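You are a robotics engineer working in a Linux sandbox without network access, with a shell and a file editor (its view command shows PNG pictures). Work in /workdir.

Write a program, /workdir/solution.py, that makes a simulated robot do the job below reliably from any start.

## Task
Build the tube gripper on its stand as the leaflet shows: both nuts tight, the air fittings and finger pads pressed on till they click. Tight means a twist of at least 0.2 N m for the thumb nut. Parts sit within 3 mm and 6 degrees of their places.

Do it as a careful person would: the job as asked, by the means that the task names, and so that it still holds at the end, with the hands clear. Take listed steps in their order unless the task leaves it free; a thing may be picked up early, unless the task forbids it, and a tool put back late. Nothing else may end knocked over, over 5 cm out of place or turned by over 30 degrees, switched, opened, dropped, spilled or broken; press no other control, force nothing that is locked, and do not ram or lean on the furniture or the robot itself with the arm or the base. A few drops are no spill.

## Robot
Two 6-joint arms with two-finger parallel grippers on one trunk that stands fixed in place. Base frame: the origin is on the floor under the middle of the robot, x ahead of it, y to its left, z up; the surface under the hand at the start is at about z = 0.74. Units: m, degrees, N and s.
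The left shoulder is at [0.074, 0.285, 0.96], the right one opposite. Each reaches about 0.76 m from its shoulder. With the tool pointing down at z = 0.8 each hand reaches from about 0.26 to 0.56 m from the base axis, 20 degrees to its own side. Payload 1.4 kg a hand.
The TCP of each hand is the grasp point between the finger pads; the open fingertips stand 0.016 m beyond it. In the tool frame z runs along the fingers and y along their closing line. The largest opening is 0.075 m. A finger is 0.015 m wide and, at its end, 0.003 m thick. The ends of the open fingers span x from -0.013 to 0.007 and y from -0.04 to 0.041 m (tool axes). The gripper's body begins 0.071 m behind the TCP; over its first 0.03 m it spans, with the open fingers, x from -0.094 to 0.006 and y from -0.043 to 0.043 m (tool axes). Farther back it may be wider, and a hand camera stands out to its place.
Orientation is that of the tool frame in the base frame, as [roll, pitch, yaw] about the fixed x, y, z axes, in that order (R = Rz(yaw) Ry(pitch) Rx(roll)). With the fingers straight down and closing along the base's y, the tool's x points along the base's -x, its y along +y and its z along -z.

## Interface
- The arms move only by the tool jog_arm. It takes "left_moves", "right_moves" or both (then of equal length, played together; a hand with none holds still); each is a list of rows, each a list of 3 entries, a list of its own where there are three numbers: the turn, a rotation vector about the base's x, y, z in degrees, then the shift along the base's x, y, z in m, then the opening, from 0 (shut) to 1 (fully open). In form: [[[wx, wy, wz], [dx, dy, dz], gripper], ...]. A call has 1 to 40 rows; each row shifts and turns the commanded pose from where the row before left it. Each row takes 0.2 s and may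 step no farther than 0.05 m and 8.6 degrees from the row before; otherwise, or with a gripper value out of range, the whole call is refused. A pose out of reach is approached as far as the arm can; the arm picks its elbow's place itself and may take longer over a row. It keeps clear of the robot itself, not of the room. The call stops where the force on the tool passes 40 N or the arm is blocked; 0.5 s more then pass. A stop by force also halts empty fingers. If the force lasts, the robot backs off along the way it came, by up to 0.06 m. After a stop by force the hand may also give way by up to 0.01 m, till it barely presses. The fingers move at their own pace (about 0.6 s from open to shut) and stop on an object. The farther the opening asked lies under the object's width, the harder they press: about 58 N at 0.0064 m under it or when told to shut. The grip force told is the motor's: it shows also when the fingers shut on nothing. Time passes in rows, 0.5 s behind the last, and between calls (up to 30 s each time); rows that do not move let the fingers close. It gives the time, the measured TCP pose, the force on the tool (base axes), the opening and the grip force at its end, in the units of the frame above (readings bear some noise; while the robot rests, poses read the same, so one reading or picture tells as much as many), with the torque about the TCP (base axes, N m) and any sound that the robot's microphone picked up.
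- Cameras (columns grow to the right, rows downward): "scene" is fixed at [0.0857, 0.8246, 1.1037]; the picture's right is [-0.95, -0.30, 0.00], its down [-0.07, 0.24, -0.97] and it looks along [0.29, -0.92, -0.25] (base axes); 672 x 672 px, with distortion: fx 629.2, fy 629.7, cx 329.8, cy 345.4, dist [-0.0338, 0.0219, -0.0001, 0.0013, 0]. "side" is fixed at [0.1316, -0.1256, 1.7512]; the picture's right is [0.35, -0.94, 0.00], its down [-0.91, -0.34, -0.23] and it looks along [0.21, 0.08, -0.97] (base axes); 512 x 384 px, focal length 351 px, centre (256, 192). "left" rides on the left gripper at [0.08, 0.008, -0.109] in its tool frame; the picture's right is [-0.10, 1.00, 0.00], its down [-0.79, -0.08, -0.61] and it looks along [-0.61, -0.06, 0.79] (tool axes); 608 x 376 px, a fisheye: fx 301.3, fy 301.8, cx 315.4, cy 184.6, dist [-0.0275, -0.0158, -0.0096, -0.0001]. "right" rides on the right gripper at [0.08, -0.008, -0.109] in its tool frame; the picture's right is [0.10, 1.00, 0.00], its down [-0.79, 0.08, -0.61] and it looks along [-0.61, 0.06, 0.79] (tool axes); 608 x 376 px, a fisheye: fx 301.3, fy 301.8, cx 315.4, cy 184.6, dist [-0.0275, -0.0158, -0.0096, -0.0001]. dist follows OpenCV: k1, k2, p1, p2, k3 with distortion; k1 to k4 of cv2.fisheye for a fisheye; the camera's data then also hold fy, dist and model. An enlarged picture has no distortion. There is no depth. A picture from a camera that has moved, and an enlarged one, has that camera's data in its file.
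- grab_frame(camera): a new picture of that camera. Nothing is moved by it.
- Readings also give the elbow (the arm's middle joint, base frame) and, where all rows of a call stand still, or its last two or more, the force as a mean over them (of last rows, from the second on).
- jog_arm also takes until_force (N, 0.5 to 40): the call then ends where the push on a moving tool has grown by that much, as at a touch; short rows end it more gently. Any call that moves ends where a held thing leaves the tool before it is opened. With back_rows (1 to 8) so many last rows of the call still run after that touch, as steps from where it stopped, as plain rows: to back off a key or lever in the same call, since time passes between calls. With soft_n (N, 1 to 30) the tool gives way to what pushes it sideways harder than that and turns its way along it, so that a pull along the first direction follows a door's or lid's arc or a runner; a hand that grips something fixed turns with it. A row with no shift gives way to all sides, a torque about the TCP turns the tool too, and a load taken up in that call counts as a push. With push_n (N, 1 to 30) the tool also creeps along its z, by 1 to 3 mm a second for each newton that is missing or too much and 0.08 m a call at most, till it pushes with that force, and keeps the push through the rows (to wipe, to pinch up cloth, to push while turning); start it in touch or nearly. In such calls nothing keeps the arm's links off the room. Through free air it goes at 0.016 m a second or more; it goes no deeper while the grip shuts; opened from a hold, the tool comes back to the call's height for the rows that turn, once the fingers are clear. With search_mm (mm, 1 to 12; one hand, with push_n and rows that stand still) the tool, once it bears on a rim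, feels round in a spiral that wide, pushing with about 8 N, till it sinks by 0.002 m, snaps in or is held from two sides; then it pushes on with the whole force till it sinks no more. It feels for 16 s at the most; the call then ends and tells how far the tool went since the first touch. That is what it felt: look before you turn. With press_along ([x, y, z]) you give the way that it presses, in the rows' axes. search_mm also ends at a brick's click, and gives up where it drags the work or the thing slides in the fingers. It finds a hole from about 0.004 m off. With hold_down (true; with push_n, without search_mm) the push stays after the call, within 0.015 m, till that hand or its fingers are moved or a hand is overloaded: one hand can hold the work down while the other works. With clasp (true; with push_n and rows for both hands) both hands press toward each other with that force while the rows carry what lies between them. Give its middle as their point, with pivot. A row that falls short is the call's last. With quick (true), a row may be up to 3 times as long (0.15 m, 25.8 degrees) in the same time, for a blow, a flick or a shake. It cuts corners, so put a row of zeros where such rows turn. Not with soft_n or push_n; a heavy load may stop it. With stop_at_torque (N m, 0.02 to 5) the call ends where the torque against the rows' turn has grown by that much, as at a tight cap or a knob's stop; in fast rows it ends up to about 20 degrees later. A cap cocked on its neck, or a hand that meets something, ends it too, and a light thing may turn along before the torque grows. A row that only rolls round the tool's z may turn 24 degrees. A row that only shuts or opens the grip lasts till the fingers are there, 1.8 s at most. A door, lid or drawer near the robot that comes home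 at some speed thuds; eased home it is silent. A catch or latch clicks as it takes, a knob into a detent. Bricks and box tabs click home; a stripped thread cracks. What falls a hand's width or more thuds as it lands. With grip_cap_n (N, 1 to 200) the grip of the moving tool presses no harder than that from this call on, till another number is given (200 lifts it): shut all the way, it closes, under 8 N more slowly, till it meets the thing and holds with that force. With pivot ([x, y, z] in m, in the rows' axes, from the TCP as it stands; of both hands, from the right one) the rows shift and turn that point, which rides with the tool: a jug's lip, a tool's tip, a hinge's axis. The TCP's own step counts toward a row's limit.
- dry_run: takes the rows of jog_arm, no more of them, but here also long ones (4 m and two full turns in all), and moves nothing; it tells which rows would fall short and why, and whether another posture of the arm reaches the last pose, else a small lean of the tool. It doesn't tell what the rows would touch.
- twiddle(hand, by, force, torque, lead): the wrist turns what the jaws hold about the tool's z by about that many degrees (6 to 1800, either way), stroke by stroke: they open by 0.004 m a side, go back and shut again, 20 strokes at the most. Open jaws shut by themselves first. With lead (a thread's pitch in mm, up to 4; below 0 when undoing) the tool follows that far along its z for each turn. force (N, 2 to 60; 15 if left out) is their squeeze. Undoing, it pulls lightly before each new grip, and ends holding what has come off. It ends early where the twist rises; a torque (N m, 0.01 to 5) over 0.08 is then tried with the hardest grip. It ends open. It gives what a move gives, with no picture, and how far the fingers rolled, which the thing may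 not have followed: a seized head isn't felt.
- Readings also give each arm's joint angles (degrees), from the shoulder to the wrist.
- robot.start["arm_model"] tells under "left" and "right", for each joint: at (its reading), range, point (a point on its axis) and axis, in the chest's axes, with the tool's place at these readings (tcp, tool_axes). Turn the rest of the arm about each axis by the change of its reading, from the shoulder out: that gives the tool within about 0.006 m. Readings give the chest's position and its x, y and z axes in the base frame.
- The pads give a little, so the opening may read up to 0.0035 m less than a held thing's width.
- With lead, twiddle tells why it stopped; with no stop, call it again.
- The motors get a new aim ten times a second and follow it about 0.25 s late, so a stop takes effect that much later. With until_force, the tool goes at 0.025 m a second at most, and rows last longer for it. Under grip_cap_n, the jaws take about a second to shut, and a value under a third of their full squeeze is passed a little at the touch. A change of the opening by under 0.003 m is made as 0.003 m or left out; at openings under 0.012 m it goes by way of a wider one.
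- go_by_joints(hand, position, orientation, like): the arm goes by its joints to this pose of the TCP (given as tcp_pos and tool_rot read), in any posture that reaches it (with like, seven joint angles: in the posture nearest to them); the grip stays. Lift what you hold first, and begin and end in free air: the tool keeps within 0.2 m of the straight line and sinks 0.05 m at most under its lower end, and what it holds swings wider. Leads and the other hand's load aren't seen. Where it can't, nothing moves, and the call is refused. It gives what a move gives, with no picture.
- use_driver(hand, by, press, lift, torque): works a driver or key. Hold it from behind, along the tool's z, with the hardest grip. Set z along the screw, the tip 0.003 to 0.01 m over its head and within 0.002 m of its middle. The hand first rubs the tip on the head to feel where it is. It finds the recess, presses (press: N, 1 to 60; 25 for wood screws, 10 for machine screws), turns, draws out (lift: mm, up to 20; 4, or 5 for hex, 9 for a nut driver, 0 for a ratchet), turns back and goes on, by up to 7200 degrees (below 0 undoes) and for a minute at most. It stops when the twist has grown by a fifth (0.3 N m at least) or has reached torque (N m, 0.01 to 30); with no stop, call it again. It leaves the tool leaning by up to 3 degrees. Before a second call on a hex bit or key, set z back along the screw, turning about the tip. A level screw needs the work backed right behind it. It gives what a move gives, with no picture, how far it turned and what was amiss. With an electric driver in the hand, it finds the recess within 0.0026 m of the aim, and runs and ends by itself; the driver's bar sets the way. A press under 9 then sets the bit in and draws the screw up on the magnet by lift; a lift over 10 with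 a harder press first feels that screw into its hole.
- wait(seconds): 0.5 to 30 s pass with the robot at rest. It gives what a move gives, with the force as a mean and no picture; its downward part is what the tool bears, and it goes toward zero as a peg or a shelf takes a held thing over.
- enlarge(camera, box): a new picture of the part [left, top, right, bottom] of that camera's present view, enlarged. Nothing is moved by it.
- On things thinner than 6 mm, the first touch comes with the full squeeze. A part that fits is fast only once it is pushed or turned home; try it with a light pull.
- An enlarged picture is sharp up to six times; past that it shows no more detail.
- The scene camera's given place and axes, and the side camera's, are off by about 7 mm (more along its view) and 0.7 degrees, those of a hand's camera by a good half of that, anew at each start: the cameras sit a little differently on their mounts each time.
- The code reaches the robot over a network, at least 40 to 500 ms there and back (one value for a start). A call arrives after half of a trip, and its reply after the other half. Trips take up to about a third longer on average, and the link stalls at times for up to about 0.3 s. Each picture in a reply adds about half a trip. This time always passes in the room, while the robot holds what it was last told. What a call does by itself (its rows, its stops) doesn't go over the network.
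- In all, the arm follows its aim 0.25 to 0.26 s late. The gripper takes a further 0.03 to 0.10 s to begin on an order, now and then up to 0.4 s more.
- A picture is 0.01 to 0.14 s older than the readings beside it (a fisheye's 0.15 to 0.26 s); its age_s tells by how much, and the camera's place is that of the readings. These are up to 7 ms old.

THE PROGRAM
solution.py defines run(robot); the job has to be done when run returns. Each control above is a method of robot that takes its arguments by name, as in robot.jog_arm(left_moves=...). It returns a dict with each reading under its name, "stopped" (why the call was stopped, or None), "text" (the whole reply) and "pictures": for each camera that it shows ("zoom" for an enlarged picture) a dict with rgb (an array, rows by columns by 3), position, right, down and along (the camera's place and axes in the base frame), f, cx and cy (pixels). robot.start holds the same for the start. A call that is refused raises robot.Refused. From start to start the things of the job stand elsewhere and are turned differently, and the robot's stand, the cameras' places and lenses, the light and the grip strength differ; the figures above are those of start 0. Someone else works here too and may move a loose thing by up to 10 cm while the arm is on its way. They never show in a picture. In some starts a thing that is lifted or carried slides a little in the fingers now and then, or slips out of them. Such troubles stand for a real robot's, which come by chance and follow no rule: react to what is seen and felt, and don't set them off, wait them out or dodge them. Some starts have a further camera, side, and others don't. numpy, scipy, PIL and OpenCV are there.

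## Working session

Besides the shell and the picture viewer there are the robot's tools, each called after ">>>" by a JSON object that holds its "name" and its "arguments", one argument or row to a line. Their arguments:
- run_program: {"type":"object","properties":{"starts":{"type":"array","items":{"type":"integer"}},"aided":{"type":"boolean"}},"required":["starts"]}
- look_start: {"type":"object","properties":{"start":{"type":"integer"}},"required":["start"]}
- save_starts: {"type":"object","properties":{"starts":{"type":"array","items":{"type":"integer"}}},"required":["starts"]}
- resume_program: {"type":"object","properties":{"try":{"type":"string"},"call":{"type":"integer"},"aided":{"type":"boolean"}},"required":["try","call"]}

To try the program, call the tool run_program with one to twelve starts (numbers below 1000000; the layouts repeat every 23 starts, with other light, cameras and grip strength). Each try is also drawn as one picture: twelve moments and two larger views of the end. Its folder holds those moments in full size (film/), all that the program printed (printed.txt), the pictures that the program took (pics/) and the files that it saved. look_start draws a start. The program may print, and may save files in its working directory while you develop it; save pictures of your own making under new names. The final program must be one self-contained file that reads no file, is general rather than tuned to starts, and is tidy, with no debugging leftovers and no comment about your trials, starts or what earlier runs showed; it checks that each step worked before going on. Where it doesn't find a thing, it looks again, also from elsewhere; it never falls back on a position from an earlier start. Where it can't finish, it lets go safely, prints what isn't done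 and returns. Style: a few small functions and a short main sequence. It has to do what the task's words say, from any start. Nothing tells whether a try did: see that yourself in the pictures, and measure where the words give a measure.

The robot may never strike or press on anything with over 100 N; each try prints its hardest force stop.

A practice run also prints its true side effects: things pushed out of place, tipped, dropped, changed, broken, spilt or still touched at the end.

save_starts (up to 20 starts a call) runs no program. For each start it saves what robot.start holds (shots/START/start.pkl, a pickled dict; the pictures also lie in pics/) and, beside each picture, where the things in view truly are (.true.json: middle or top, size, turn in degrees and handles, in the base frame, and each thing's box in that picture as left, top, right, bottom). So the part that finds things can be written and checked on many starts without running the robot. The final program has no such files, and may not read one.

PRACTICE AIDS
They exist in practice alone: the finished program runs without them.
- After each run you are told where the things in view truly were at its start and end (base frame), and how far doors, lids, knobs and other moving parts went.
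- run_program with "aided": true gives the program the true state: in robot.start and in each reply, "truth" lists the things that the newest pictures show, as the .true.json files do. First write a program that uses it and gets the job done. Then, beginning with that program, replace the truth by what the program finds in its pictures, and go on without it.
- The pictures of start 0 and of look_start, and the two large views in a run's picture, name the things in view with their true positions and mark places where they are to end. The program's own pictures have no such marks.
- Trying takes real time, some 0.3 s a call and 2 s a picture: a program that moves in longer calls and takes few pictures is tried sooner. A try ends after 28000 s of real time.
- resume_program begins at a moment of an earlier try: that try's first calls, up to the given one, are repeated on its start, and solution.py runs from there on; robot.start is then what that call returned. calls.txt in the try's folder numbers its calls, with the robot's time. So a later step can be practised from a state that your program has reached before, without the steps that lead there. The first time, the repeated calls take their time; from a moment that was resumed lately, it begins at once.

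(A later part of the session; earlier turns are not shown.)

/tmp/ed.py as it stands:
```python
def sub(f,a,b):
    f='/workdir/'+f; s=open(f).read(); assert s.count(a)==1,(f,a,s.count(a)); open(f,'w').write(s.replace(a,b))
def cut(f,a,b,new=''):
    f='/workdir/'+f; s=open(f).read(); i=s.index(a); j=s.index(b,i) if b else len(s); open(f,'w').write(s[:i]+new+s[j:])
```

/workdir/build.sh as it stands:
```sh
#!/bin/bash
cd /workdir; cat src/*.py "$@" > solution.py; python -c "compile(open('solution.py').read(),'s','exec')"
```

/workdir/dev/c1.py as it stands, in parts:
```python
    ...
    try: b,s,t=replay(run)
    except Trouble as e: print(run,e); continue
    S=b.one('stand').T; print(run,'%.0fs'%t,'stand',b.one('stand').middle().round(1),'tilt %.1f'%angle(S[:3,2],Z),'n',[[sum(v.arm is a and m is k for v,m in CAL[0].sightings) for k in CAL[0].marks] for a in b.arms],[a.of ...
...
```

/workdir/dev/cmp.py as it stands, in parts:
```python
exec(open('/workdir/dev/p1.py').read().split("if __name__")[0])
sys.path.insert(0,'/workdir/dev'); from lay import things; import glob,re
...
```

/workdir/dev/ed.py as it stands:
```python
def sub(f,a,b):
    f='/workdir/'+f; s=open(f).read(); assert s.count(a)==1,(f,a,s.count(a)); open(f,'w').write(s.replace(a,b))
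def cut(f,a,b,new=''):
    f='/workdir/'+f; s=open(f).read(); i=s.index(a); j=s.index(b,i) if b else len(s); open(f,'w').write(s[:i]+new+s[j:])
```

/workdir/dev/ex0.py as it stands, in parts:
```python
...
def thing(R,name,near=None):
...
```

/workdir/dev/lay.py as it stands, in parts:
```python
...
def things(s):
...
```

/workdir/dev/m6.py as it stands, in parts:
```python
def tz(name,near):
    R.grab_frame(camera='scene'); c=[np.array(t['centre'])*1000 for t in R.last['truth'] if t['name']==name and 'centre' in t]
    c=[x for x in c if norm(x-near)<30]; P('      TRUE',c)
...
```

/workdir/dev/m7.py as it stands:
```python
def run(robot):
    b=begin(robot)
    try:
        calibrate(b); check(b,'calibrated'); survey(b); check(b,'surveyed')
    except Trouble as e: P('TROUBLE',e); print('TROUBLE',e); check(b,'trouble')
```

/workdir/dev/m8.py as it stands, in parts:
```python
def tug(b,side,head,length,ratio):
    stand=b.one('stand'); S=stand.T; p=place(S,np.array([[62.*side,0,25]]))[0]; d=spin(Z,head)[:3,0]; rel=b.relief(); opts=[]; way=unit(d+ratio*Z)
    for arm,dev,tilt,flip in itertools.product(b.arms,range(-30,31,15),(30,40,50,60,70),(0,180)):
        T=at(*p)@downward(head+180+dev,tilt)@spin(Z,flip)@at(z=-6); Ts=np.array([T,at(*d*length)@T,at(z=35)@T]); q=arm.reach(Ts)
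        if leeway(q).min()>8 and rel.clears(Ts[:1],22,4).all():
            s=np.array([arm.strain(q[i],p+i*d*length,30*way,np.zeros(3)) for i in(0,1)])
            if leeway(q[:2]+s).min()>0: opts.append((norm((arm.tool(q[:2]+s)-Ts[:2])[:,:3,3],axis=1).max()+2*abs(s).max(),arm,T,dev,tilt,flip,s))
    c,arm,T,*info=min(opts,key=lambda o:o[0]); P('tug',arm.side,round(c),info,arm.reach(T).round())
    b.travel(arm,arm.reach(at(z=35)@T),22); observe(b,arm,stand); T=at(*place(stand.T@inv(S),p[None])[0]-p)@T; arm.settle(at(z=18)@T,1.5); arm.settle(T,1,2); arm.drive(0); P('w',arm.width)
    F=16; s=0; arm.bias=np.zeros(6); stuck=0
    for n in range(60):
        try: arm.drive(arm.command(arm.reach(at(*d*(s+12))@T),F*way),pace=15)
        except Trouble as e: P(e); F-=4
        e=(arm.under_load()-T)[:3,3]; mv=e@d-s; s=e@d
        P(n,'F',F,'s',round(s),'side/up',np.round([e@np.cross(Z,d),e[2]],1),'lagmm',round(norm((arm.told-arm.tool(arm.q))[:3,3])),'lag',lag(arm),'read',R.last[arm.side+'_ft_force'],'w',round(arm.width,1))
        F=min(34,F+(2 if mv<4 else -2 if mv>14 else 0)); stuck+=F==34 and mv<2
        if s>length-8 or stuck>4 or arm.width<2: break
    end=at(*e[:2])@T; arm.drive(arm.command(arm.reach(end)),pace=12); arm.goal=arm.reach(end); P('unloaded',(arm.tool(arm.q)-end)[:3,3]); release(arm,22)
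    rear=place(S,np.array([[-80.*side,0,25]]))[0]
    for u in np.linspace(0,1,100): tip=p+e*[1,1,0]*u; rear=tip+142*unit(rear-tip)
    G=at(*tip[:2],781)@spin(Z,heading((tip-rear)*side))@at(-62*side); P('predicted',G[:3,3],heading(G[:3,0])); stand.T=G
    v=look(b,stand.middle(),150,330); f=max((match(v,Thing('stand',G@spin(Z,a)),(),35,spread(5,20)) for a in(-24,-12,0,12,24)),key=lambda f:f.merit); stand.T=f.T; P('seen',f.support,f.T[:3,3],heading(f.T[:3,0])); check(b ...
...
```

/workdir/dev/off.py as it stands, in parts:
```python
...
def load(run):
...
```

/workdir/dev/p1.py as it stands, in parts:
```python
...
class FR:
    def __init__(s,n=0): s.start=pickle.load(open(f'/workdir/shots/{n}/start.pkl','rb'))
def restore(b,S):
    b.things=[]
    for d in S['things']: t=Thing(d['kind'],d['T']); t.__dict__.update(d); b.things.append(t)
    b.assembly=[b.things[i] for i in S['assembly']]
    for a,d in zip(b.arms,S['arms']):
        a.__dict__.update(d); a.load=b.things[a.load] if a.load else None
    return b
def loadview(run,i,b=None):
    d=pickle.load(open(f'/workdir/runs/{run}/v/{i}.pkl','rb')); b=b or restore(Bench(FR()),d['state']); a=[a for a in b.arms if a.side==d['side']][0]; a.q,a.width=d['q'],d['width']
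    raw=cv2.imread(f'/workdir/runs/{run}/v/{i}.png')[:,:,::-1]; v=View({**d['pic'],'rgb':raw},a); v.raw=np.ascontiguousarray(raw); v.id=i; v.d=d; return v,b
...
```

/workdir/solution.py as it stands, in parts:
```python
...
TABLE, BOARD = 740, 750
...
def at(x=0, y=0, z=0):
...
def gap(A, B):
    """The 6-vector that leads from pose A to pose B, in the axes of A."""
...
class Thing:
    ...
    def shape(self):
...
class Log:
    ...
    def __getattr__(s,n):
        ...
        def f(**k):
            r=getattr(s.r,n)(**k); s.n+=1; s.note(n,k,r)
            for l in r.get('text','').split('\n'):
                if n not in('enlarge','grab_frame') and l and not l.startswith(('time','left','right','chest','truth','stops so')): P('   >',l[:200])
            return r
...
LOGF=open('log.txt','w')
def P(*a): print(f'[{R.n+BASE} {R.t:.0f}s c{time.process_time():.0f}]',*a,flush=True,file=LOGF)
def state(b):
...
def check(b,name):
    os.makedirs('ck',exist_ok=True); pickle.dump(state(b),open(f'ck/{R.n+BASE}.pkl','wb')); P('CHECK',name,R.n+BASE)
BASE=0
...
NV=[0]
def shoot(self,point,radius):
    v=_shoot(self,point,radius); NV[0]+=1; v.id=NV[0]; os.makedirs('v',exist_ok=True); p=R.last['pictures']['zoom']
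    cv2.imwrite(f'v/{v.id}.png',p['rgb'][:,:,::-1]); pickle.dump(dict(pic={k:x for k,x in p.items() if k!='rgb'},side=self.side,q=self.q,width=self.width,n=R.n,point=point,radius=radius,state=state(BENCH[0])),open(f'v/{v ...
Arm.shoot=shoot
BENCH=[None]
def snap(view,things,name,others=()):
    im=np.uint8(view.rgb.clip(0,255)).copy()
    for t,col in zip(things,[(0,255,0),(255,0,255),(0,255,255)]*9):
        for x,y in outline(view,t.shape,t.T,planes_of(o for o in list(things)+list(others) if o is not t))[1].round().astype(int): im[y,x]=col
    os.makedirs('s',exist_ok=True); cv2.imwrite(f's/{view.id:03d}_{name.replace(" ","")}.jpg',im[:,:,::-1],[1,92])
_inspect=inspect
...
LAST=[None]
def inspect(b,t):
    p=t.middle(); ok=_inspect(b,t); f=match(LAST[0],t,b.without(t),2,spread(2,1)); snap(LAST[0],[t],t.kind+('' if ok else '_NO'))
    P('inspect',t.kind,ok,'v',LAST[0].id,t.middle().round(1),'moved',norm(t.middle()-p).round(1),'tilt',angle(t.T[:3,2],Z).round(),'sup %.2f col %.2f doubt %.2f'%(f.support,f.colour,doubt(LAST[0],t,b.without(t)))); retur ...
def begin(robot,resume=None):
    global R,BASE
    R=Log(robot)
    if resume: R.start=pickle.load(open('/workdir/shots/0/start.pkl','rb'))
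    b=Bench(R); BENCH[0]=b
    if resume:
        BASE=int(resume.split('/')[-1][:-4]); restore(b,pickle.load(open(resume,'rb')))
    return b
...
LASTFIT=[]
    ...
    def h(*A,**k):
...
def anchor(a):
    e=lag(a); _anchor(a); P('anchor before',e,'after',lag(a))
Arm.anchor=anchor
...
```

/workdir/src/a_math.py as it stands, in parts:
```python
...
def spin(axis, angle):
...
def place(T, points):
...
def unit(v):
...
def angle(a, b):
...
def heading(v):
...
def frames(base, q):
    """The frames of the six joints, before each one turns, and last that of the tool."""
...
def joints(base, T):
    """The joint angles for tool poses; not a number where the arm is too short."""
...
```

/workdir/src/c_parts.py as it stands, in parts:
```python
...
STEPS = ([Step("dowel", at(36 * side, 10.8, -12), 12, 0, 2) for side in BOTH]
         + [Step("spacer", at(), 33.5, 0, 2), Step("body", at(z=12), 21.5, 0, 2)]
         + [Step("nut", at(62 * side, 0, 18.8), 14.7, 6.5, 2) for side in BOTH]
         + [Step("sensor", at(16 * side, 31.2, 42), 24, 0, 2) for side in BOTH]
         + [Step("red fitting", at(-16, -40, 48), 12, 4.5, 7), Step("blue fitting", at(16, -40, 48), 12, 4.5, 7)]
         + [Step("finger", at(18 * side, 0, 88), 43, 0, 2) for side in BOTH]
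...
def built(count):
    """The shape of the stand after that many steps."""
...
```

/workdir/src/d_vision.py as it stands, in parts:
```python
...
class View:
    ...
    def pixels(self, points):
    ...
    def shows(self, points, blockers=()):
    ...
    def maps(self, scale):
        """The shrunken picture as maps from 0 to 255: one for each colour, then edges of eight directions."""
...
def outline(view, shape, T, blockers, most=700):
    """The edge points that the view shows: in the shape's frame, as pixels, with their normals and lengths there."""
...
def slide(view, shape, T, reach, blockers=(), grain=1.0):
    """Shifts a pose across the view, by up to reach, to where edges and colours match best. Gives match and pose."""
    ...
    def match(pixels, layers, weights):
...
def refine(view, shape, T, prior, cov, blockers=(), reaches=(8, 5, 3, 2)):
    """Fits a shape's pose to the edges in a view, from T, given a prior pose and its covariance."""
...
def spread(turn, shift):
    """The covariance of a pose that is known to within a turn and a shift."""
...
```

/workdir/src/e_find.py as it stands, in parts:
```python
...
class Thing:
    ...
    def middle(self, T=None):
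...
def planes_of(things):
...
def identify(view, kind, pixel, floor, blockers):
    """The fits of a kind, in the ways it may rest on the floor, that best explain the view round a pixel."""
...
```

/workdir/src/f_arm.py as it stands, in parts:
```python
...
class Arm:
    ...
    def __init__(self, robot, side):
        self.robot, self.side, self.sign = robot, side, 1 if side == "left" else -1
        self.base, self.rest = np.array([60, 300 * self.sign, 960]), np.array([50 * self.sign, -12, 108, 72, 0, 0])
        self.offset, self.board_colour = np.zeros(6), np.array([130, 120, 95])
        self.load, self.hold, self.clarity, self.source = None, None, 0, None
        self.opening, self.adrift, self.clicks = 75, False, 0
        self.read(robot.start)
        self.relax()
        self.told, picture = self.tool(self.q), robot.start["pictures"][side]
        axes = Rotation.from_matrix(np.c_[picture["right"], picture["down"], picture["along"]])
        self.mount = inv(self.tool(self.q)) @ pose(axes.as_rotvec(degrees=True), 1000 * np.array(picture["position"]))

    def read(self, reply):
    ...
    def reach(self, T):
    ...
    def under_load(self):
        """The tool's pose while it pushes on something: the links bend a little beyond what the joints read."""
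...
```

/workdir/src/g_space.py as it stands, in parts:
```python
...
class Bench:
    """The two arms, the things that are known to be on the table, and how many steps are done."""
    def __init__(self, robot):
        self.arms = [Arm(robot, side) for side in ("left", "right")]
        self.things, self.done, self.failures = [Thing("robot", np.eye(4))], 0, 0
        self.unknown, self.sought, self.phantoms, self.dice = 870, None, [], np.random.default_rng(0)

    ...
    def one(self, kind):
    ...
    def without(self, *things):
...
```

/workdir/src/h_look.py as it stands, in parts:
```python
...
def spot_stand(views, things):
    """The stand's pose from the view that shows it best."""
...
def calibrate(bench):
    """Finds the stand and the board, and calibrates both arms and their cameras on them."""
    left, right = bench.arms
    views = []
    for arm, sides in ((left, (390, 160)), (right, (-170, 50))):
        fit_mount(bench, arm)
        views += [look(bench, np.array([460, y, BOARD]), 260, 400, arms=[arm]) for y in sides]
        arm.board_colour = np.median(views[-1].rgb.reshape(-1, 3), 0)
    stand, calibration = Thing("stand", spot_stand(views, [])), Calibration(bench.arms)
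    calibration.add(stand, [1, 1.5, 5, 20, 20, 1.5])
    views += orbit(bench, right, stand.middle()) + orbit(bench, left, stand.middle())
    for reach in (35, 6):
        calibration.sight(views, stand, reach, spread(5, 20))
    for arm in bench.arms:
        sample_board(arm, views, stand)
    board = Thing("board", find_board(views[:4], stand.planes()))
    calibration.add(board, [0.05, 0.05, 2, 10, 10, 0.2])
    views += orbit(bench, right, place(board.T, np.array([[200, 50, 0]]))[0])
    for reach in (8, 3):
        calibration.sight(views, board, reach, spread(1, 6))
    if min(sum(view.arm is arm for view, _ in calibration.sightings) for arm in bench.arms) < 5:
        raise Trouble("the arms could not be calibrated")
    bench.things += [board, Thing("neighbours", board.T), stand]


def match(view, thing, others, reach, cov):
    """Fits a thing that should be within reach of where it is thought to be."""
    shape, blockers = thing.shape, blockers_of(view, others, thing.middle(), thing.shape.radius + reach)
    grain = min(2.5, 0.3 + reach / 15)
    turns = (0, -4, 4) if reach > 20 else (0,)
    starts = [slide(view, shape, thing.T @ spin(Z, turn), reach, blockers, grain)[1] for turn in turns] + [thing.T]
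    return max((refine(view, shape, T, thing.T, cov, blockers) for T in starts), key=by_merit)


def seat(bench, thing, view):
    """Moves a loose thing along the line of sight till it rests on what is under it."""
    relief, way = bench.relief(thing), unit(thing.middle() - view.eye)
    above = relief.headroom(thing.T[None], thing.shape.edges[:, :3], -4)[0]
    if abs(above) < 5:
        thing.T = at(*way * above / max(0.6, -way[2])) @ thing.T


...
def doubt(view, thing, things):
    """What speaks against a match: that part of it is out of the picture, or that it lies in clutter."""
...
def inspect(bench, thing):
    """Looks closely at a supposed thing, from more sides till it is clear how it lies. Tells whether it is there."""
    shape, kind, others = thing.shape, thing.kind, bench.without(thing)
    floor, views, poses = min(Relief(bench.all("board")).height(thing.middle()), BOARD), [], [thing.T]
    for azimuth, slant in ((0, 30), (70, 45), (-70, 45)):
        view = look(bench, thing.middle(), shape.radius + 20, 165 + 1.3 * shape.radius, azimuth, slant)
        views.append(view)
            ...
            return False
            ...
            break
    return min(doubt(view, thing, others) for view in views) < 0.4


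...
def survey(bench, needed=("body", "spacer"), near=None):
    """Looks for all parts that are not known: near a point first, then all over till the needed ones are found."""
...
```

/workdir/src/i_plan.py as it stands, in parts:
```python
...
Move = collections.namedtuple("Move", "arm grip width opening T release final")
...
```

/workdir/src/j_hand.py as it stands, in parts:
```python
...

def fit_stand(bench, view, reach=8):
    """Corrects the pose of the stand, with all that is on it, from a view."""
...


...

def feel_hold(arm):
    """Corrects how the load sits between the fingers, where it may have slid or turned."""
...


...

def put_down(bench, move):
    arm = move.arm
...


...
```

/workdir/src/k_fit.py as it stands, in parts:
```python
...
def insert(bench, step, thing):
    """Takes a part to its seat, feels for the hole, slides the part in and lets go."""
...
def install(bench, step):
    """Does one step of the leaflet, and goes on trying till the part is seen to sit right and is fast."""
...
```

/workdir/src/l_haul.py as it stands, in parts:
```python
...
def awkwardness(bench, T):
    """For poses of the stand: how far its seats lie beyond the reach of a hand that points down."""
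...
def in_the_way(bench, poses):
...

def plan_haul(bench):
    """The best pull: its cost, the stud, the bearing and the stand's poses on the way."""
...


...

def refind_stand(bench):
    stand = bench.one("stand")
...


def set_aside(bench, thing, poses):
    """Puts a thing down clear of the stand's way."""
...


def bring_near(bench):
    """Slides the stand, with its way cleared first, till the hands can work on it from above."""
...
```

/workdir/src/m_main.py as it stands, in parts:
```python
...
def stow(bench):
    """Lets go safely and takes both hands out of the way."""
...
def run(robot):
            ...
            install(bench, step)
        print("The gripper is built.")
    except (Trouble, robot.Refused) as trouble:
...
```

```bash
cd /workdir && cp dev/devlog.py dev/devlog_old.py && cat > dev/state.py <<'EOF'

def state(b):
    def arm(a):
        d={k:v for k,v in a.__dict__.items() if k not in('robot','load','source')}
        d['load']=(a.load.kind,a.load.T,b.things.index(a.load) if a.load in b.things else -1) if a.load else None
        d['source']=tuple(a.source)[1:] if a.source else None; return d
    return dict(arms=[arm(a) for a in b.arms],things=[dict(kind=t.kind,T=t.T) for t in b.things],done=b.done,failures=b.failures,unknown=b.unknown,
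                phantoms=[(t.kind,t.T) for t in b.phantoms])
def restore(b,S):
    b.things=[Thing(d['kind'],d['T']) for d in S['things']]
    b.done,b.failures,b.unknown=S.get('done',0),S.get('failures',0),S.get('unknown',TABLE); b.phantoms=[Thing(*p) for p in S.get('phantoms',[])]
    if b.done: b.one('stand').shape=built(b.done)
    for a,d in zip(b.arms,S['arms']):
        a.__dict__.update(d); l=d['load']; a.source=Move(a,*d['source']) if d.get('source') else None
        a.load=None if l is None else b.things[l] if isinstance(l,int) else b.things[l[2]] if l[2]>=0 else Thing(*l[:2])
    return b
EOF
cat > dev/devlog.py <<'EOF'

# ======== DEV
import pickle,time,os,sys,traceback,zlib
np.set_printoptions(suppress=True,precision=2,linewidth=190)
class Log:
    def __init__(s,robot): s.r=robot; s.start=robot.start; s.n=0; s.t=0; s.Refused=robot.Refused; s.f=open('log.pkl','wb'); s.note('start',{},robot.start)
    def note(s,n,k,r):
        s.t=r.get('time',s.t); s.last=r
        pickle.dump((n,k,{a:b for a,b in r.items() if a!='pictures'}),s.f); s.f.flush()
    def __getattr__(s,n):
        if n.startswith('__'): raise AttributeError(n)
        def f(**k):
            r=getattr(s.r,n)(**k); s.n+=1; s.note(n,k,r)
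            for l in r.get('text','').split('\n'):
                if n not in('enlarge','grab_frame') and l and not l.startswith(('time','left','right','chest','truth','stops so')): P('   >',l[:200])
            return r
        return f
R=None; BASE=0; BENCH=[None]; NV=[0]; LAST=[None]; LASTFIT=[]
LOGF=open('log.txt','w')
def P(*a): _print(f'[{R.n+BASE} {R.t:.0f}s c{time.process_time():.0f}]',*a,flush=True,file=LOGF)
_print=print
def print(*a):
    P('!!',*a)
    if not str(a[0]).startswith('Trying'): _print(*a)
def check(b,name):
    os.makedirs('ck',exist_ok=True); pickle.dump(state(b),open(f'ck/{R.n+BASE}.pkl','wb')); P('CHECK',name,R.n+BASE)
def wrap(name,owner=None):
    def deco(h):
        g=getattr(owner,name) if owner else globals()[name]
        f=lambda *a,**k:h(g,*a,**k)
        setattr(owner,name,f) if owner else globals().__setitem__(name,f)
    return deco
@wrap('shoot',Arm)
def _(g,self,point,radius):
    v=g(self,point,radius); NV[0]+=1; v.id=NV[0]; os.makedirs('v',exist_ok=True); p=R.last['pictures']['zoom']; LAST[0]=v
    cv2.imwrite(f'v/{v.id}.png',p['rgb'][:,:,::-1],[16,1]); pickle.dump(dict(pic={k:x for k,x in p.items() if k!='rgb'},side=self.side,q=self.q,width=self.width,n=R.n,point=point,radius=radius,state=state(BENCH[0])),open(f'v/{v.id}.pkl','wb')); return v
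def snap(view,things,name,others=()):
    im=np.uint8(view.rgb.clip(0,255)).copy()
    for t,col in zip(things,[(0,255,0),(255,0,255),(0,255,255)]*9):
        for x,y in outline(view,t.shape,t.T,planes_of(o for o in list(things)+list(others) if o is not t))[1].round().astype(int): im[y,x]=col
    os.makedirs('s',exist_ok=True); cv2.imwrite(f's/{view.id:03d}_{name.replace(" ","")}.jpg',im[:,:,::-1],[1,88])
@wrap('match')
def _(g,view,*a):
    f=g(view,*a); LASTFIT[:]=[view,f]; return f
@wrap('inspect')
def _(g,b,t):
    p=t.middle(); ok=g(b,t); f=match(LAST[0],t,b.without(t),2,spread(2,1)); snap(LAST[0],[t],t.kind+('' if ok else '_NO'))
    P('inspect',t.kind,ok,'v',LAST[0].id,t.middle().round(1),'moved',norm(t.middle()-p).round(1),'tilt',angle(t.T[:3,2],Z).round(),'sup %.2f col %.2f doubt %.2f'%(f.support,f.colour,doubt(LAST[0],t,b.without(t)))); return ok
def fitlog(name,t,T0,T1,others):
    v,f=LASTFIT; u=Thing(t.kind,f.T); u.shape=t.shape; snap(v,[u],name+'_'+t.kind,others)
    P('  ',name,t.kind,'v',v.id,'sup %.2f col %.2f'%(f.support,f.colour),'turn',gap(T0,T1)[:3].round(1),'shift',(t.middle(T1)-t.middle(T0)).round(1))
@wrap('observe')
def _(g,b,arm,t):
    T0=t.T
    try: return g(b,arm,t)
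    finally: fitlog('obs',t,T0,t.T,b.without(t))
@wrap('feel_hold')
def _(g,arm):
    T0=arm.hold; g(arm); fitlog('hold',arm.load,T0,arm.hold,())
@wrap('fit_stand')
def _(g,b,*a):
    t=b.one('stand'); T0=t.T
    try: return g(b,*a)
    finally: fitlog('fit',t,T0,t.T,b.without(t))
@wrap('plan')
def _(g,b,t,*a,**k):
    m=g(b,t,*a,**k); P('plan',t.kind,t.middle().round(),m.arm.side,'w',m.width,'open',m.opening,m.release,'tilt',angle((t.T@m.grip)[:3,2],-Z).round(),angle((m.T@m.grip)[:3,2],-Z).round(),'q',m.arm.reach(t.T@m.grip).round(),m.arm.reach(m.T@m.grip).round(),'final' if m.final else ('stage',m.T[:3,3].round(),angle(m.T[:3,2],Z).round())); return m
def lag(a): return (joints(a.base,a.told)-a.q).round(1)
@wrap('anchor',Arm)
def _(g,a):
    e=lag(a); g(a); P('   anchor before',e,'after',lag(a))
@wrap('glide',Arm)
def _(g,a,T,pace=20,force=(0,0,0)):
    try: return g(a,T,pace,force)
    finally:
        if norm(force): P('    push',np.array(force).round(1),'left',(a.under_load()-T)[:3,3].round(1),'F',R.last[a.side+'_ft_force'],'w %.1f'%a.width)
@wrap('sighted')
def _(g,b,step):
    t=g(b,step)
    if t: snap(LAST[0],[t],'seen_'+t.kind,b.things)
    P('sighted',step.kind,t and gap(b.one('stand').T@step.seat,t.T).round(1)); return t
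for _n in('insert','press','screw','recover','survey','haul','set_aside','refind_stand','put_down','pick'):
    @wrap(_n)
    def _(g,b,*a,_n=_n,**k):
        P('-',_n,*[x for x in a if isinstance(x,(int,list,tuple)) and not isinstance(x,(Step,Move))]); return g(b,*a,**k)
@wrap('plan_haul')
def _(g,b):
    r=g(b); P('plan_haul now %.1f'%awkwardness(b,b.one('stand').T),'cost %.1f'%r[0],r[1:3],10*len(r[3])-10,[t.kind for t in in_the_way(b,r[3])] if len(r[3]) else ''); return r
def standlog(b): S=b.one('stand').T; P('stand',S[:3,3].round(1),'yaw %.1f tilt %.1f awk %.1f'%(heading(S[:3,0]),angle(S[:3,2],Z),awkwardness(b,S)),[a.offset.round(1) for a in b.arms])
@wrap('install')
def _(g,b,step):
    check(b,f'step {b.done} {step.kind}'); t=R.t; g(b,step); P('DONE',step.kind,'failures',b.failures,'%.0fs'%(R.t-t))
@wrap('bring_near')
def _(g,b):
    standlog(b); check(b,'surveyed'); g(b); standlog(b)
_run=run
def run(robot):
    global R,BASE,Bench,calibrate,survey,bring_near,STEPS
    R=Log(robot); cfg=DEVCFG
    if cfg.get('resume'): R.start=pickle.load(open('/workdir/shots/0/start.pkl','rb'))
    b=Bench(R); BENCH[0]=b
    try:
        stage=cfg.get('stage',0)
        if cfg.get('resume'):
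            BASE=int(cfg['resume'].split('/')[-1][:-4]); restore(b,pickle.load(open(cfg['resume'],'rb')))
        if stage<1: calibrate(b); standlog(b); check(b,'calibrated')
        if stage<2: survey(b)
        if stage<3: bring_near(b)
        for step in STEPS[b.done:cfg.get('until',99)]: install(b,step)
        print('The gripper is built.' if b.done==len(STEPS) else f'dev end at {b.done}')
    except (Trouble,robot.Refused) as e:
        P(traceback.format_exc()[-900:]); print(f'Stopped: {e}. Done {b.done}')
    except Exception:
        P(traceback.format_exc()); print('CRASH',traceback.format_exc()[-300:]); return
    stow(b); P('END')
EOF
cat > mk.sh <<'EOF'
#!/bin/bash
# dev build: ./mk.sh "dict(resume='...',stage=3)" [extra files]
cd /workdir; echo "DEVCFG=${1:-dict()}" > /tmp/cfg.py; shift; ./build.sh dev/state.py dev/devlog.py /tmp/cfg.py "$@"
EOF
chmod +x mk.sh
python - <<'EOF'
exec(open('/workdir/dev/ed.py').read())
cut('dev/p1.py','def restore','def loadview',"exec(open('/workdir/dev/state.py').read())\n")
EOF
cat >> dev/c1.py <<'EOF'
    print('   ',[[sum(v.arm is a and m is k for v,m in CAL[0].sightings) for k in CAL[0].marks] for a in b.arms])
EOF
sed -i 's/except Trouble as e: print(run,e); continue/except Trouble as e: print(run,e,CAL and [[sum(v.arm is a and m is k for v,m in CAL[0].sightings) for k in CAL[0].marks] for a in CAL[0].arms],CAL and CAL[0].marks[0].T[:3,3]); continue/' dev/c1.py
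python dev/c1.py 028_start9; head -5 runs/028_start9/log.txt; python - <<'EOF'
import sys; sys.path.insert(0,'/workdir/dev'); from lay import things
print([t for t in things(9) if 'stand' in t['name']])
EOF
```

```text
028_start9 the arms could not be calibrated [[7, 13], [0, 0]] [534.1  216.46 780.25]
[59 64s c10] CHECK calibrated 59
[88 110s c16] inspect body True v 27 [564.1 402.2 811.4] moved 0.8 tilt 1.0 sup 0.77 col 0.91 doubt 0.32
[97 124s c19] inspect spacer False v 30 [304.6 388.8 757. ] moved 4.6 tilt 1.0 sup 0.83 col 1.00 doubt 0.49
[132 173s c23] inspect spacer False v 41 [304.7 388.7 756.8] moved 7.9 tilt 1.0 sup 0.83 col 1.00 doubt 0.49
[167 218s c27] inspect spacer False v 52 [304.7 388.9 756.9] moved 2.5 tilt 1.0 sup 0.83 col 1.00 doubt 0.48
[{'name': 'gripper stand', 'centre': [0.539, 0.215, 0.781], 'size': [0.19, 0.12, 0.065], 'yaw': 164.0, 'tilt': 2, 'foot_top_z': [0.745, 0.816], 'box': [189, 194, 288, 267]}]
```

```bash
cd /workdir && python - <<'EOF'
import pickle
print([(i,pickle.load(open(f'runs/028_start9/v/{i}.pkl','rb'))['side'][0]) for i in range(1,31)])
EOF
rm -f /tmp/m.png; python dev/mont.py 4 330 runs/028_start9/v/{7,8,9,10,11,12,13}.png runs/028_start9/s/030*
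```

```text
[(1, 'l'), (2, 'l'), (3, 'l'), (4, 'l'), (5, 'r'), (6, 'r'), (7, 'r'), (8, 'r'), (9, 'r'), (10, 'r'), (11, 'r'), (12, 'r'), (13, 'r'), (14, 'l'), (15, 'l'), (16, 'l'), (17, 'l'), (18, 'l'), (19, 'l'), (20, 'l'), (21, 'l'), (22, 'l'), (23, 'l'), (24, 'l'), (25, 'r'), (26, 'r'), (27, 'l'), (28, 'l'), (29, 'l'), (30, 'l')]
```

View /tmp/m.png

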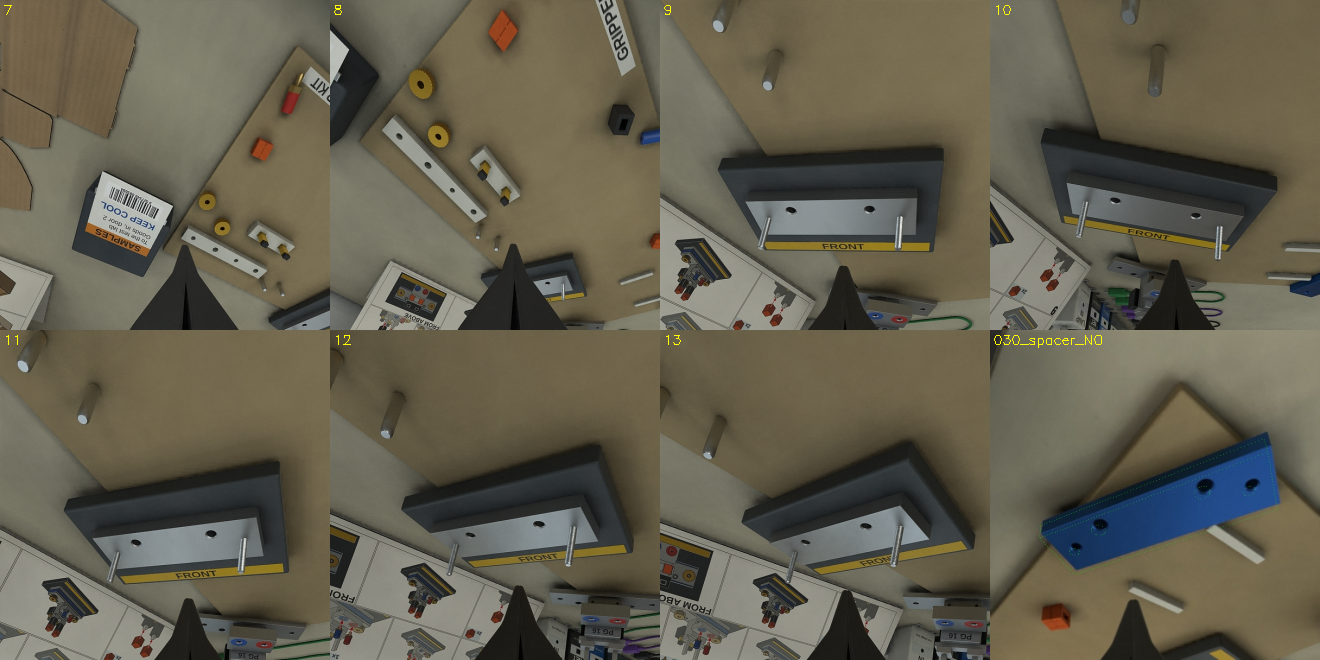

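```bash
cd /workdir && cat > /tmp/a.py <<'EOF'
exec(open('/workdir/dev/cmp.py').read().split("if __name__=='__main__':\n  for")[0])
run='028_start9'
v,b=loadview(run,30); print([ (t.kind) for t in b.things],[a.offset for a in b.arms])
t=Thing('spacer',np.eye(4)); f=identify(v,'spacer',v.pixels(np.array([[304.6,388.8,757]]))[0],750,())[0]; t.T=f.T
c=place(t.T,t.shape.corners); print(f.support,v.shows(c).mean(),v.frames(c).mean(),doubt(v,t,b.things))
S=b.one('stand').T
b=Bench(FR(9)); St=pickle.load(open(f'/workdir/runs/{run}/v/7.pkl','rb'))['state']
for a,d in zip(b.arms,St['arms']): a.mount=d['mount']
views=[loadview(run,i,b)[0] for i in (3,4,7,8)]
for a in b.arms: a.board_colour=np.median([v for v in views if v.arm is a][-1].rgb.reshape(-1,3),0)
T=spot_stand(views,[]); print(T[:3,3],S[:3,3])
for i in range(8,14):
    v=loadview(run,i,b)[0]
    for reach in (35,60):
        f=match(v,Thing('stand',T),[],reach,spread(5,20)); print(i,reach,'%.2f %.0f'%(f.support,f.merit),gap(T,f.T).round(0),end=' | ')
    print()
EOF
python /tmp/a.py
```

```text
['robot', 'board', 'neighbours', 'stand', 'body'] [array([-1.21, -0.82,  0.87, -0.39, -0.2 ,  1.72]), array([-0.44,  1.5 , -1.2 ,  4.63,  3.19, -4.64])]
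0.8453956574180373 1.0 1.0 0.4889689760512362
[532.06 212.64 781.  ] [535.4  195.89 780.99]
8 35 0.40 122 [  3.  -0.  -8. -16. -24.  23.] | 8 60 0.56 243 [ -1.  -2.  -6. -18. -22.  27.] | 
9 35 0.27 -57 [ -1.  -0.  -7.   6. -20.  27.] | 9 60 0.27 -57 [ -1.  -0.  -7.   6. -20.  27.] | 
10 35 0.34 121 [-2. -1. -6. -0. -8. 30.] | 10 60 0.34 121 [-2. -1. -6. -0. -8. 30.] | 
11 35 0.32 49 [ -1.  -1.  -6.   2. -18.  28.] | 11 60 0.32 49 [ -1.  -1.  -6.   2. -18.  28.] | 
12 35 0.29 6 [ -2.  -2.  -5.   7. -10.  23.] | 12 60 0.29 6 [ -2.  -2.  -5.   7. -10.  23.] | 
13 35 0.24 -85 [ -2.  -1.  -4.  11. -18.  26.] | 13 60 0.24 -85 [ -2.  -1.  -4.  11. -18.  26.] | 
```

```bash
cd /workdir && cat > /tmp/a.py <<'EOF'
exec(open('/workdir/dev/cmp.py').read().split("if __name__=='__main__':\n  for")[0])
for s in (1,3,4,9,14,17,18):
    run=f'028_start{s}'; out=[]
    for m in re.finditer(r'inspect ([a-z ]+) (True|False) v (\d+) .*sup ([\d.]+) col ([\d.]+) doubt ([\d.]+)',open(f'/workdir/runs/{run}/log.txt').read()):
        v,b=loadview(run,int(m[3])); e=v.maps(2)[8:,40:-40,40:-40].max(0)/255
        out.append(f'{m[1][:4]}{m[2][0]} {m[4][1:]}/{m[6][1:]}/{np.percentile(e,30):.2f}')
    print(s,' '.join(out))
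EOF
python /tmp/a.py
```

```text
1 
3 bodyT .75/.32/0.06 spacF .83/.45/0.05 spacF .84/.46/0.04 spacT .77/.38/0.04 red T .75/.28/0.04 blueT .72/.24/0.02 padT .74/.16/0.02 padT .57/.18/0.04 nutT .82/.16/0.04 nutT .80/.27/0.03 sensT .82/.06/0.05 sensT .86/.07/0.04 fingT .85/.13/0.03 fingT .86/.14/0.02 doweF .00/.26/0.03 doweT .76/.13/0.04 doweT .82/.10/0.02
4 bodyT .75/.31/0.05 spacF .86/.45/0.03 spacT .86/.45/0.03 red T .71/.19/0.06 blueT .67/.18/0.04 padT .83/.16/0.05 padT .64/.21/0.03 nutF .16/.08/0.07 nutF .10/.10/0.07 nutT .70/.15/0.05 nutT .69/.25/0.06 sensT .85/.09/0.07 sensT .90/.09/0.07 fingT .78/.24/0.09 fingT .88/.21/0.09 doweT .60/.09/0.07 doweT .74/.22/0.05
9 bodyT .77/.32/0.09 spacF .83/.49/0.05 spacF .83/.49/0.06 spacF .83/.48/0.06 spacF .83/.49/0.05
14 bodyT .72/.24/0.04 spacT .85/.50/0.02 red T .73/.19/0.04 blueT .67/.16/0.04 padT .82/.15/0.02 padT .28/.21/0.02 nutT .72/.24/0.04 nutT .88/.40/0.05 sensT .79/.07/0.06 sensT .78/.08/0.04 fingT .85/.15/0.02 fingT .76/.28/0.04 doweT .78/.18/0.03 doweF .52/.18/0.05 doweF .44/.17/0.04 doweF .38/.09/0.04 doweF .53/.25/0.04 doweF .44/.25/0.04 doweT .82/.20/0.05
17 bodyT .71/.20/0.09 spacT .86/.43/0.09 red T .75/.25/0.07 blueT .74/.15/0.09 padT .41/.20/0.07 padT .87/.16/0.08 nutT .72/.19/0.07 nutT .74/.24/0.10 sensT .84/.13/0.11 sensT .85/.13/0.11 fingT .88/.14/0.09 fingT .84/.18/0.07 doweT .83/.13/0.05 doweT .54/.33/0.09
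18 bodyT .80/.27/0.04 spacT .85/.45/0.04 red T .66/.19/0.02 blueT .77/.22/0.02 padT .86/.12/0.03 padT .82/.14/0.04 nutT .72/.16/0.04 nutT .74/.21/0.04 sensT .90/.09/0.05 sensT .89/.08/0.04 fingT .76/.09/0.06 fingT .82/.16/0.04 doweT .79/.10/0.02 doweF .72/.15/0.04 doweF .32/.13/0.02 doweT .46/.19/0.03
```

```bash
cd /workdir && python - <<'EOF'
exec(open('/workdir/dev/ed.py').read())
cut('src/h_look.py','    turns = (0, -4, 4) if reach > 20 else (0,)','\n\ndef seat(','''    starts = [slide(view, shape, thing.T, reach, blockers, grain)]
    if reach > 20:
        starts += [slide(view, shape, at(*depth * unit(thing.middle() - view.eye)) @ thing.T @ spin(Z, turn), 1.5 * reach, blockers, grain)
                   for turn in range(-12, 13, 3) for depth in (-28, 0, 28)]
    starts = [T for _, T in sorted(starts, key=by_first)[-4:]] + [thing.T]
    return max((refine(view, shape, T, thing.T, cov, blockers) for T in starts), key=by_merit)
''')
sub('src/h_look.py','return min(doubt(view, thing, others) for view in views) < 0.4','return shape.radius > 50 or min(doubt(view, thing, others) for view in views) < 0.45')
EOF
python dev/c1.py 028_start9 028_start4
```

```text
028_start9 19s stand [531.9 207.5 782.3] tilt 2.6 n [[7, 13], [7, 9]] [array([-1.1, -0.2, -0.2,  1.2, -0.1,  1.5]), array([-0.4,  1.8, -1.8,  5.3,  2.3, -3.9])]
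    [[7, 13], [7, 9]]
028_start4 20s stand [553.   19.7 783.7] tilt 1.5 n [[6, 12], [7, 9]] [array([-1. , -0.1, -0.4, -0.3, -0. , -1.1]), array([-1.2, -0. ,  0.2,  2. ,  0.1, -0.7])]
   old/new rms [6.59 4.32] max [10.96  8.39]
    [[6, 12], [7, 9]]
```

```bash
cd /workdir && ./mk.sh
```

```text
(no output)
```

>>> {"name": "run_program", "arguments": {
  "starts": [0,8,10,12]
}}

```text
start 0: the program ran to its end; ended at 174 s after 113 calls; force stops 0; side effects: none; picture: runs/033_start0/film.png
truly, at the start (base frame, m): gripper stand middle [0.416, 0.0, 0.782], turned -89.0 degrees; spacer plate middle [0.238, 0.156, 0.756], turned -87.0 degrees; gripper body middle [0.406, 0.265, 0.81], turned -9.0 degrees; dowel pin middle [0.244, -0.126, 0.766], turned -75.0 degrees; jaw sensor middle [0.427, -0.135, 0.772], turned -89.0 degrees; gripper finger middle [0.456, -0.218, 0.767], turned 114.0 degrees; dowel pin middle [0.472, -0.125, 0.766], turned -111.0 degrees; jaw sensor middle [0.428, -0.18, 0.772], turned -89.0 degrees; gripper finger middle [0.246, -0.181, 0.767], turned 126.0 degrees; thumb nut middle [0.562, -0.2, 0.752], turned 111.0 degrees; red air fitting middle [0.518, 0.017, 0.757], turned -127.0 degrees; finger pad middle [0.319, -0.224, 0.758], turned 30.0 degrees; thumb nut middle [0.552, -0.259, 0.758], turned 7.0 degrees; blue air fitting middle [0.508, -0.107, 0.757], turned -63.0 degrees; finger pad middle [0.268, -0.01, 0.758], turned 122.0 degrees; beige kit board middle [0.391, 0.0, 0.752], turned -89.0 degrees
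truly, at the end (base frame, m): gripper stand middle [0.416, 0.0, 0.782], turned -89.0 degrees; spacer plate middle [0.238, 0.156, 0.756], turned -87.0 degrees; gripper body middle [0.406, 0.265, 0.81], turned -9.0 degrees; dowel pin middle [0.244, -0.126, 0.766], turned -75.0 degrees; jaw sensor middle [0.427, -0.135, 0.772], turned -89.0 degrees; gripper finger middle [0.456, -0.218, 0.767], turned 114.0 degrees; dowel pin middle [0.472, -0.125, 0.766], turned -111.0 degrees; jaw sensor middle [0.428, -0.18, 0.772], turned -89.0 degrees; gripper finger middle [0.246, -0.181, 0.767], turned 126.0 degrees; thumb nut middle [0.562, -0.2, 0.752], turned 111.0 degrees; red air fitting middle [0.518, 0.017, 0.757], turned -127.0 degrees; finger pad middle [0.319, -0.224, 0.758], turned 30.0 degrees; thumb nut middle [0.552, -0.259, 0.758], turned 7.0 degrees; blue air fitting middle [0.508, -0.107, 0.757], turned -63.0 degrees; finger pad middle [0.268, -0.01, 0.758], turned 122.0 degrees; brown mailer left front ear middle [0.268, -0.555, 0.741], turned to -0.0 degrees (shut 90.0, open 0.0)
truly, parts that move: brown mailer left front ear turns from 90 (shut) to 0 (open) degrees: -0 at the start, -0 to -0 on the way, -0 at the end
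Stopped: the left arm has no free way. Done 0

start 8: the program ran to its end; ended at 171 s after 113 calls; force stops 0; side effects: none; picture: runs/033_start8/film.png
truly, at the start (base frame, m): gripper stand middle [0.477, 0.103, 0.782], turned -92.0 degrees; spacer plate middle [0.305, 0.316, 0.756], turned -71.0 degrees; gripper body middle [0.554, 0.325, 0.81], turned 156.0 degrees; dowel pin middle [0.521, -0.124, 0.766], turned -157.0 degrees; jaw sensor middle [0.482, -0.032, 0.772], turned -92.0 degrees; gripper finger middle [0.299, 0.189, 0.767], turned -70.0 degrees; dowel pin middle [0.595, 0.09, 0.766], turned 144.0 degrees; jaw sensor middle [0.481, -0.077, 0.772], turned -92.0 degrees; gripper finger middle [0.291, 0.008, 0.767], turned -86.0 degrees; thumb nut middle [0.328, -0.077, 0.758], turned 143.0 degrees; red air fitting middle [0.339, 0.061, 0.757], turned 172.0 degrees; finger pad middle [0.358, 0.154, 0.758], turned -116.0 degrees; thumb nut middle [0.476, -0.207, 0.75], turned -165.0 degrees; blue air fitting middle [0.407, -0.16, 0.757], turned 158.0 degrees; finger pad middle [0.268, 0.113, 0.75], turned -155.0 degrees; brown mailer left front ear middle [0.318, -0.455, 0.741], turned to -0.0 degrees (shut 90.0, open 0.0)
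truly, at the end (base frame, m): gripper stand middle [0.477, 0.103, 0.782], turned -92.0 degrees; spacer plate middle [0.305, 0.316, 0.756], turned -71.0 degrees; gripper body middle [0.554, 0.325, 0.81], turned 156.0 degrees; dowel pin middle [0.521, -0.124, 0.766], turned -157.0 degrees; jaw sensor middle [0.482, -0.032, 0.772], turned -92.0 degrees; gripper finger middle [0.299, 0.189, 0.767], turned -70.0 degrees; dowel pin middle [0.595, 0.09, 0.766], turned 144.0 degrees; jaw sensor middle [0.481, -0.077, 0.772], turned -92.0 degrees; gripper finger middle [0.291, 0.008, 0.767], turned -86.0 degrees; thumb nut middle [0.328, -0.077, 0.758], turned 143.0 degrees; red air fitting middle [0.339, 0.061, 0.757], turned 172.0 degrees; finger pad middle [0.358, 0.154, 0.758], turned -116.0 degrees; thumb nut middle [0.476, -0.207, 0.75], turned -165.0 degrees; blue air fitting middle [0.407, -0.16, 0.757], turned 158.0 degrees; finger pad middle [0.268, 0.113, 0.75], turned -155.0 degrees; brown mailer left front ear middle [0.318, -0.455, 0.741], turned to -0.0 degrees (shut 90.0, open 0.0)
truly, parts that move: brown mailer left front ear turns from 90 (shut) to 0 (open) degrees: -0 at the start, -0 to -0 on the way, -0 at the end
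Stopped: the left arm has no free way. Done 0

start 10: the program ran to its end; ended at 597 s after 353 calls; force stops 0; side effects: none; picture: runs/033_start10/film.png
truly, at the start (base frame, m): gripper stand middle [0.468, 0.197, 0.782], turned -92.0 degrees; spacer plate middle [0.364, 0.372, 0.763], turned 160.0 degrees; gripper body middle [0.52, 0.422, 0.81], turned 80.0 degrees; dowel pin middle [0.312, 0.191, 0.766], turned -31.0 degrees; jaw sensor middle [0.473, 0.061, 0.772], turned -92.0 degrees; gripper finger middle [0.311, 0.032, 0.767], turned 10.0 degrees; dowel pin middle [0.384, -0.117, 0.744], turned 174.0 degrees; jaw sensor middle [0.472, 0.016, 0.772], turned -92.0 degrees; gripper finger middle [0.282, 0.131, 0.767], turned 160.0 degrees; thumb nut middle [0.356, -0.064, 0.758], turned 167.0 degrees; red air fitting middle [0.583, -0.052, 0.757], turned -102.0 degrees; finger pad middle [0.348, 0.145, 0.758], turned 109.0 degrees; thumb nut middle [0.573, 0.138, 0.758], turned 66.0 degrees; blue air fitting middle [0.447, 0.006, 0.757], turned 3.0 degrees; finger pad middle [0.629, 0.17, 0.75], turned -30.0 degrees; brown mailer left front ear middle [0.318, -0.355, 0.741], turned to -0.0 degrees (shut 90.0, open 0.0)
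truly, at the end (base frame, m): gripper stand middle [0.468, 0.197, 0.782], turned -92.0 degrees; spacer plate middle [0.364, 0.372, 0.763], turned 160.0 degrees; gripper body middle [0.52, 0.422, 0.81], turned 80.0 degrees; dowel pin middle [0.491, 0.232, 0.785], turned -126.0 degrees; jaw sensor middle [0.473, 0.061, 0.772], turned -92.0 degrees; gripper finger middle [0.311, 0.032, 0.767], turned 10.0 degrees; dowel pin middle [0.384, -0.117, 0.744], turned 174.0 degrees; jaw sensor middle [0.472, 0.016, 0.772], turned -92.0 degrees; gripper finger middle [0.282, 0.131, 0.767], turned 160.0 degrees; thumb nut middle [0.356, -0.064, 0.758], turned 167.0 degrees; red air fitting middle [0.583, -0.052, 0.757], turned -102.0 degrees; finger pad middle [0.348, 0.145, 0.758], turned 109.0 degrees; thumb nut middle [0.573, 0.138, 0.758], turned 66.0 degrees; blue air fitting middle [0.447, 0.006, 0.757], turned 3.0 degrees; finger pad middle [0.629, 0.17, 0.75], turned -30.0 degrees; brown mailer front wall middle [0.317, -0.49, 0.741], turned to 0.0 degrees (shut 90.0, open 0.0)
truly, parts that move: brown mailer left front ear turns from 90 (shut) to 0 (open) degrees: -0 at the start, -0 to -0 on the way, -0 at the end; brown mailer front wall turns from 90 (shut) to 0 (open) degrees: 0 at the start, 0 to 0 on the way, 0 at the end; brown mailer left inner wall turns from 90 (shut) to 0 (open) degrees: 0 at the start, 0 to 0 on the way, 0 at the end
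Stopped: the dowel could not be fitted. Done 1

start 12: the program ran to its end; ended at 229 s after 134 calls; force stops 0; side effects: none; picture: runs/033_start12/film.png
truly, at the start (base frame, m): gripper stand middle [0.433, 0.181, 0.782], turned -87.0 degrees; spacer plate middle [0.318, 0.47, 0.756], turned -180.0 degrees; gripper body middle [0.462, 0.387, 0.81], turned -87.0 degrees; dowel pin middle [0.279, 0.147, 0.766], turned 48.0 degrees; jaw sensor middle [0.45, 0.046, 0.772], turned -87.0 degrees; gripper finger middle [0.285, 0.257, 0.767], turned 110.0 degrees; dowel pin middle [0.55, -0.021, 0.766], turned 120.0 degrees; jaw sensor middle [0.452, 0.001, 0.772], turned -87.0 degrees; gripper finger middle [0.546, 0.129, 0.767], turned 130.0 degrees; thumb nut middle [0.467, -0.091, 0.758], turned -76.0 degrees; red air fitting middle [0.295, -0.073, 0.757], turned 81.0 degrees; finger pad middle [0.23, 0.199, 0.75], turned -169.0 degrees; thumb nut middle [0.321, 0.066, 0.758], turned 65.0 degrees; blue air fitting middle [0.384, -0.116, 0.757], turned -171.0 degrees; finger pad middle [0.552, -0.081, 0.758], turned -175.0 degrees; brown mailer left front ear middle [0.268, -0.405, 0.741], turned to -0.0 degrees (shut 90.0, open 0.0)
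truly, at the end (base frame, m): gripper stand middle [0.433, 0.181, 0.782], turned -87.0 degrees; spacer plate middle [0.318, 0.47, 0.756], turned -180.0 degrees; gripper body middle [0.462, 0.387, 0.81], turned -87.0 degrees; dowel pin middle [0.279, 0.147, 0.766], turned 48.0 degrees; jaw sensor middle [0.45, 0.046, 0.772], turned -87.0 degrees; gripper finger middle [0.285, 0.257, 0.767], turned 110.0 degrees; dowel pin middle [0.55, -0.021, 0.766], turned 120.0 degrees; jaw sensor middle [0.452, 0.001, 0.772], turned -87.0 degrees; gripper finger middle [0.546, 0.129, 0.767], turned 130.0 degrees; thumb nut middle [0.467, -0.091, 0.758], turned -76.0 degrees; red air fitting middle [0.295, -0.073, 0.757], turned 81.0 degrees; finger pad middle [0.23, 0.199, 0.75], turned -169.0 degrees; thumb nut middle [0.321, 0.066, 0.758], turned 65.0 degrees; blue air fitting middle [0.384, -0.116, 0.757], turned -171.0 degrees; finger pad middle [0.552, -0.081, 0.758], turned -175.0 degrees; brown mailer left front ear middle [0.268, -0.405, 0.741], turned to -0.0 degrees (shut 90.0, open 0.0)
truly, parts that move: brown mailer left front ear turns from 90 (shut) to 0 (open) degrees: -0 at the start, -0 to -0 on the way, -0 at the end; brown mailer left outer wall turns from 90 (shut) to 0 (open) degrees: 0 at the start, 0 to 0 on the way, 0 at the end
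Stopped: the left arm has no free way. Done 0
```

```bash
cd /workdir; cut -c1-210 runs/033_start0/log.txt | tail -42
```

```text
[75 105s c17] stand [418.3  -2.8 781.8] yaw -89.8 tilt 0.2 awk 0.4 [array([-0.3, -0.1,  0.1,  1.3,  0.3,  0.3]), array([ 0.3, -0.1,  0.2,  2.2,  1.5, -1.2])]
[75 105s c17] CHECK calibrated 75
[75 105s c17] - survey
[105 161s c27] inspect body True v 32 [400.1 263.9 808.2] moved 1.0 tilt 0.0 sup 0.72 col 0.95 doubt 0.32
[111 170s c29] a,**k:h(g,*a,**k)
                    ~^^^^^^^^^^
  File "solution.py", line 1698, in _
    p=t.middle(); ok=g(b,t); f=match(LAST[0],t,b.without(t),2,spread(2,1)); snap(LAST[0],[t],t.kind+('' if ok else '_NO'))
                     ~^^^^^
  File "solution.py", line 1047, in inspect
    view = look(bench, thing.middle(), shape.radius + 20, 165 + 1.3 * shape.radius, azimuth, slant)
  File "solution.py", line 861, in look
    bench.travel(arm, q, 0)
    ~~~~~~~~~~~~^^^^^^^^^^^
  File "solution.py", line 828, in travel
    self.swing(arm, goal, opening)
    ~~~~~~~~~~^^^^^^^^^^^^^^^^^^^^
  File "solution.py", line 836, in swing
    stops, arm.bias = route(arm, self.relief(), goal), np.zeros(6)
                      ~~~~~^^^^^^^^^^^^^^^^^^^^^^^^^^
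  File "solution.py", line 796, in route
    raise Trouble(f"the {arm.side} arm has no free way")
<run_path>.Trouble: the left arm has no free way

[111 170s c29] !! Stopped: the left arm has no free way. Done 0
[111 170s c29] - recover
[113 174s c29] END
```

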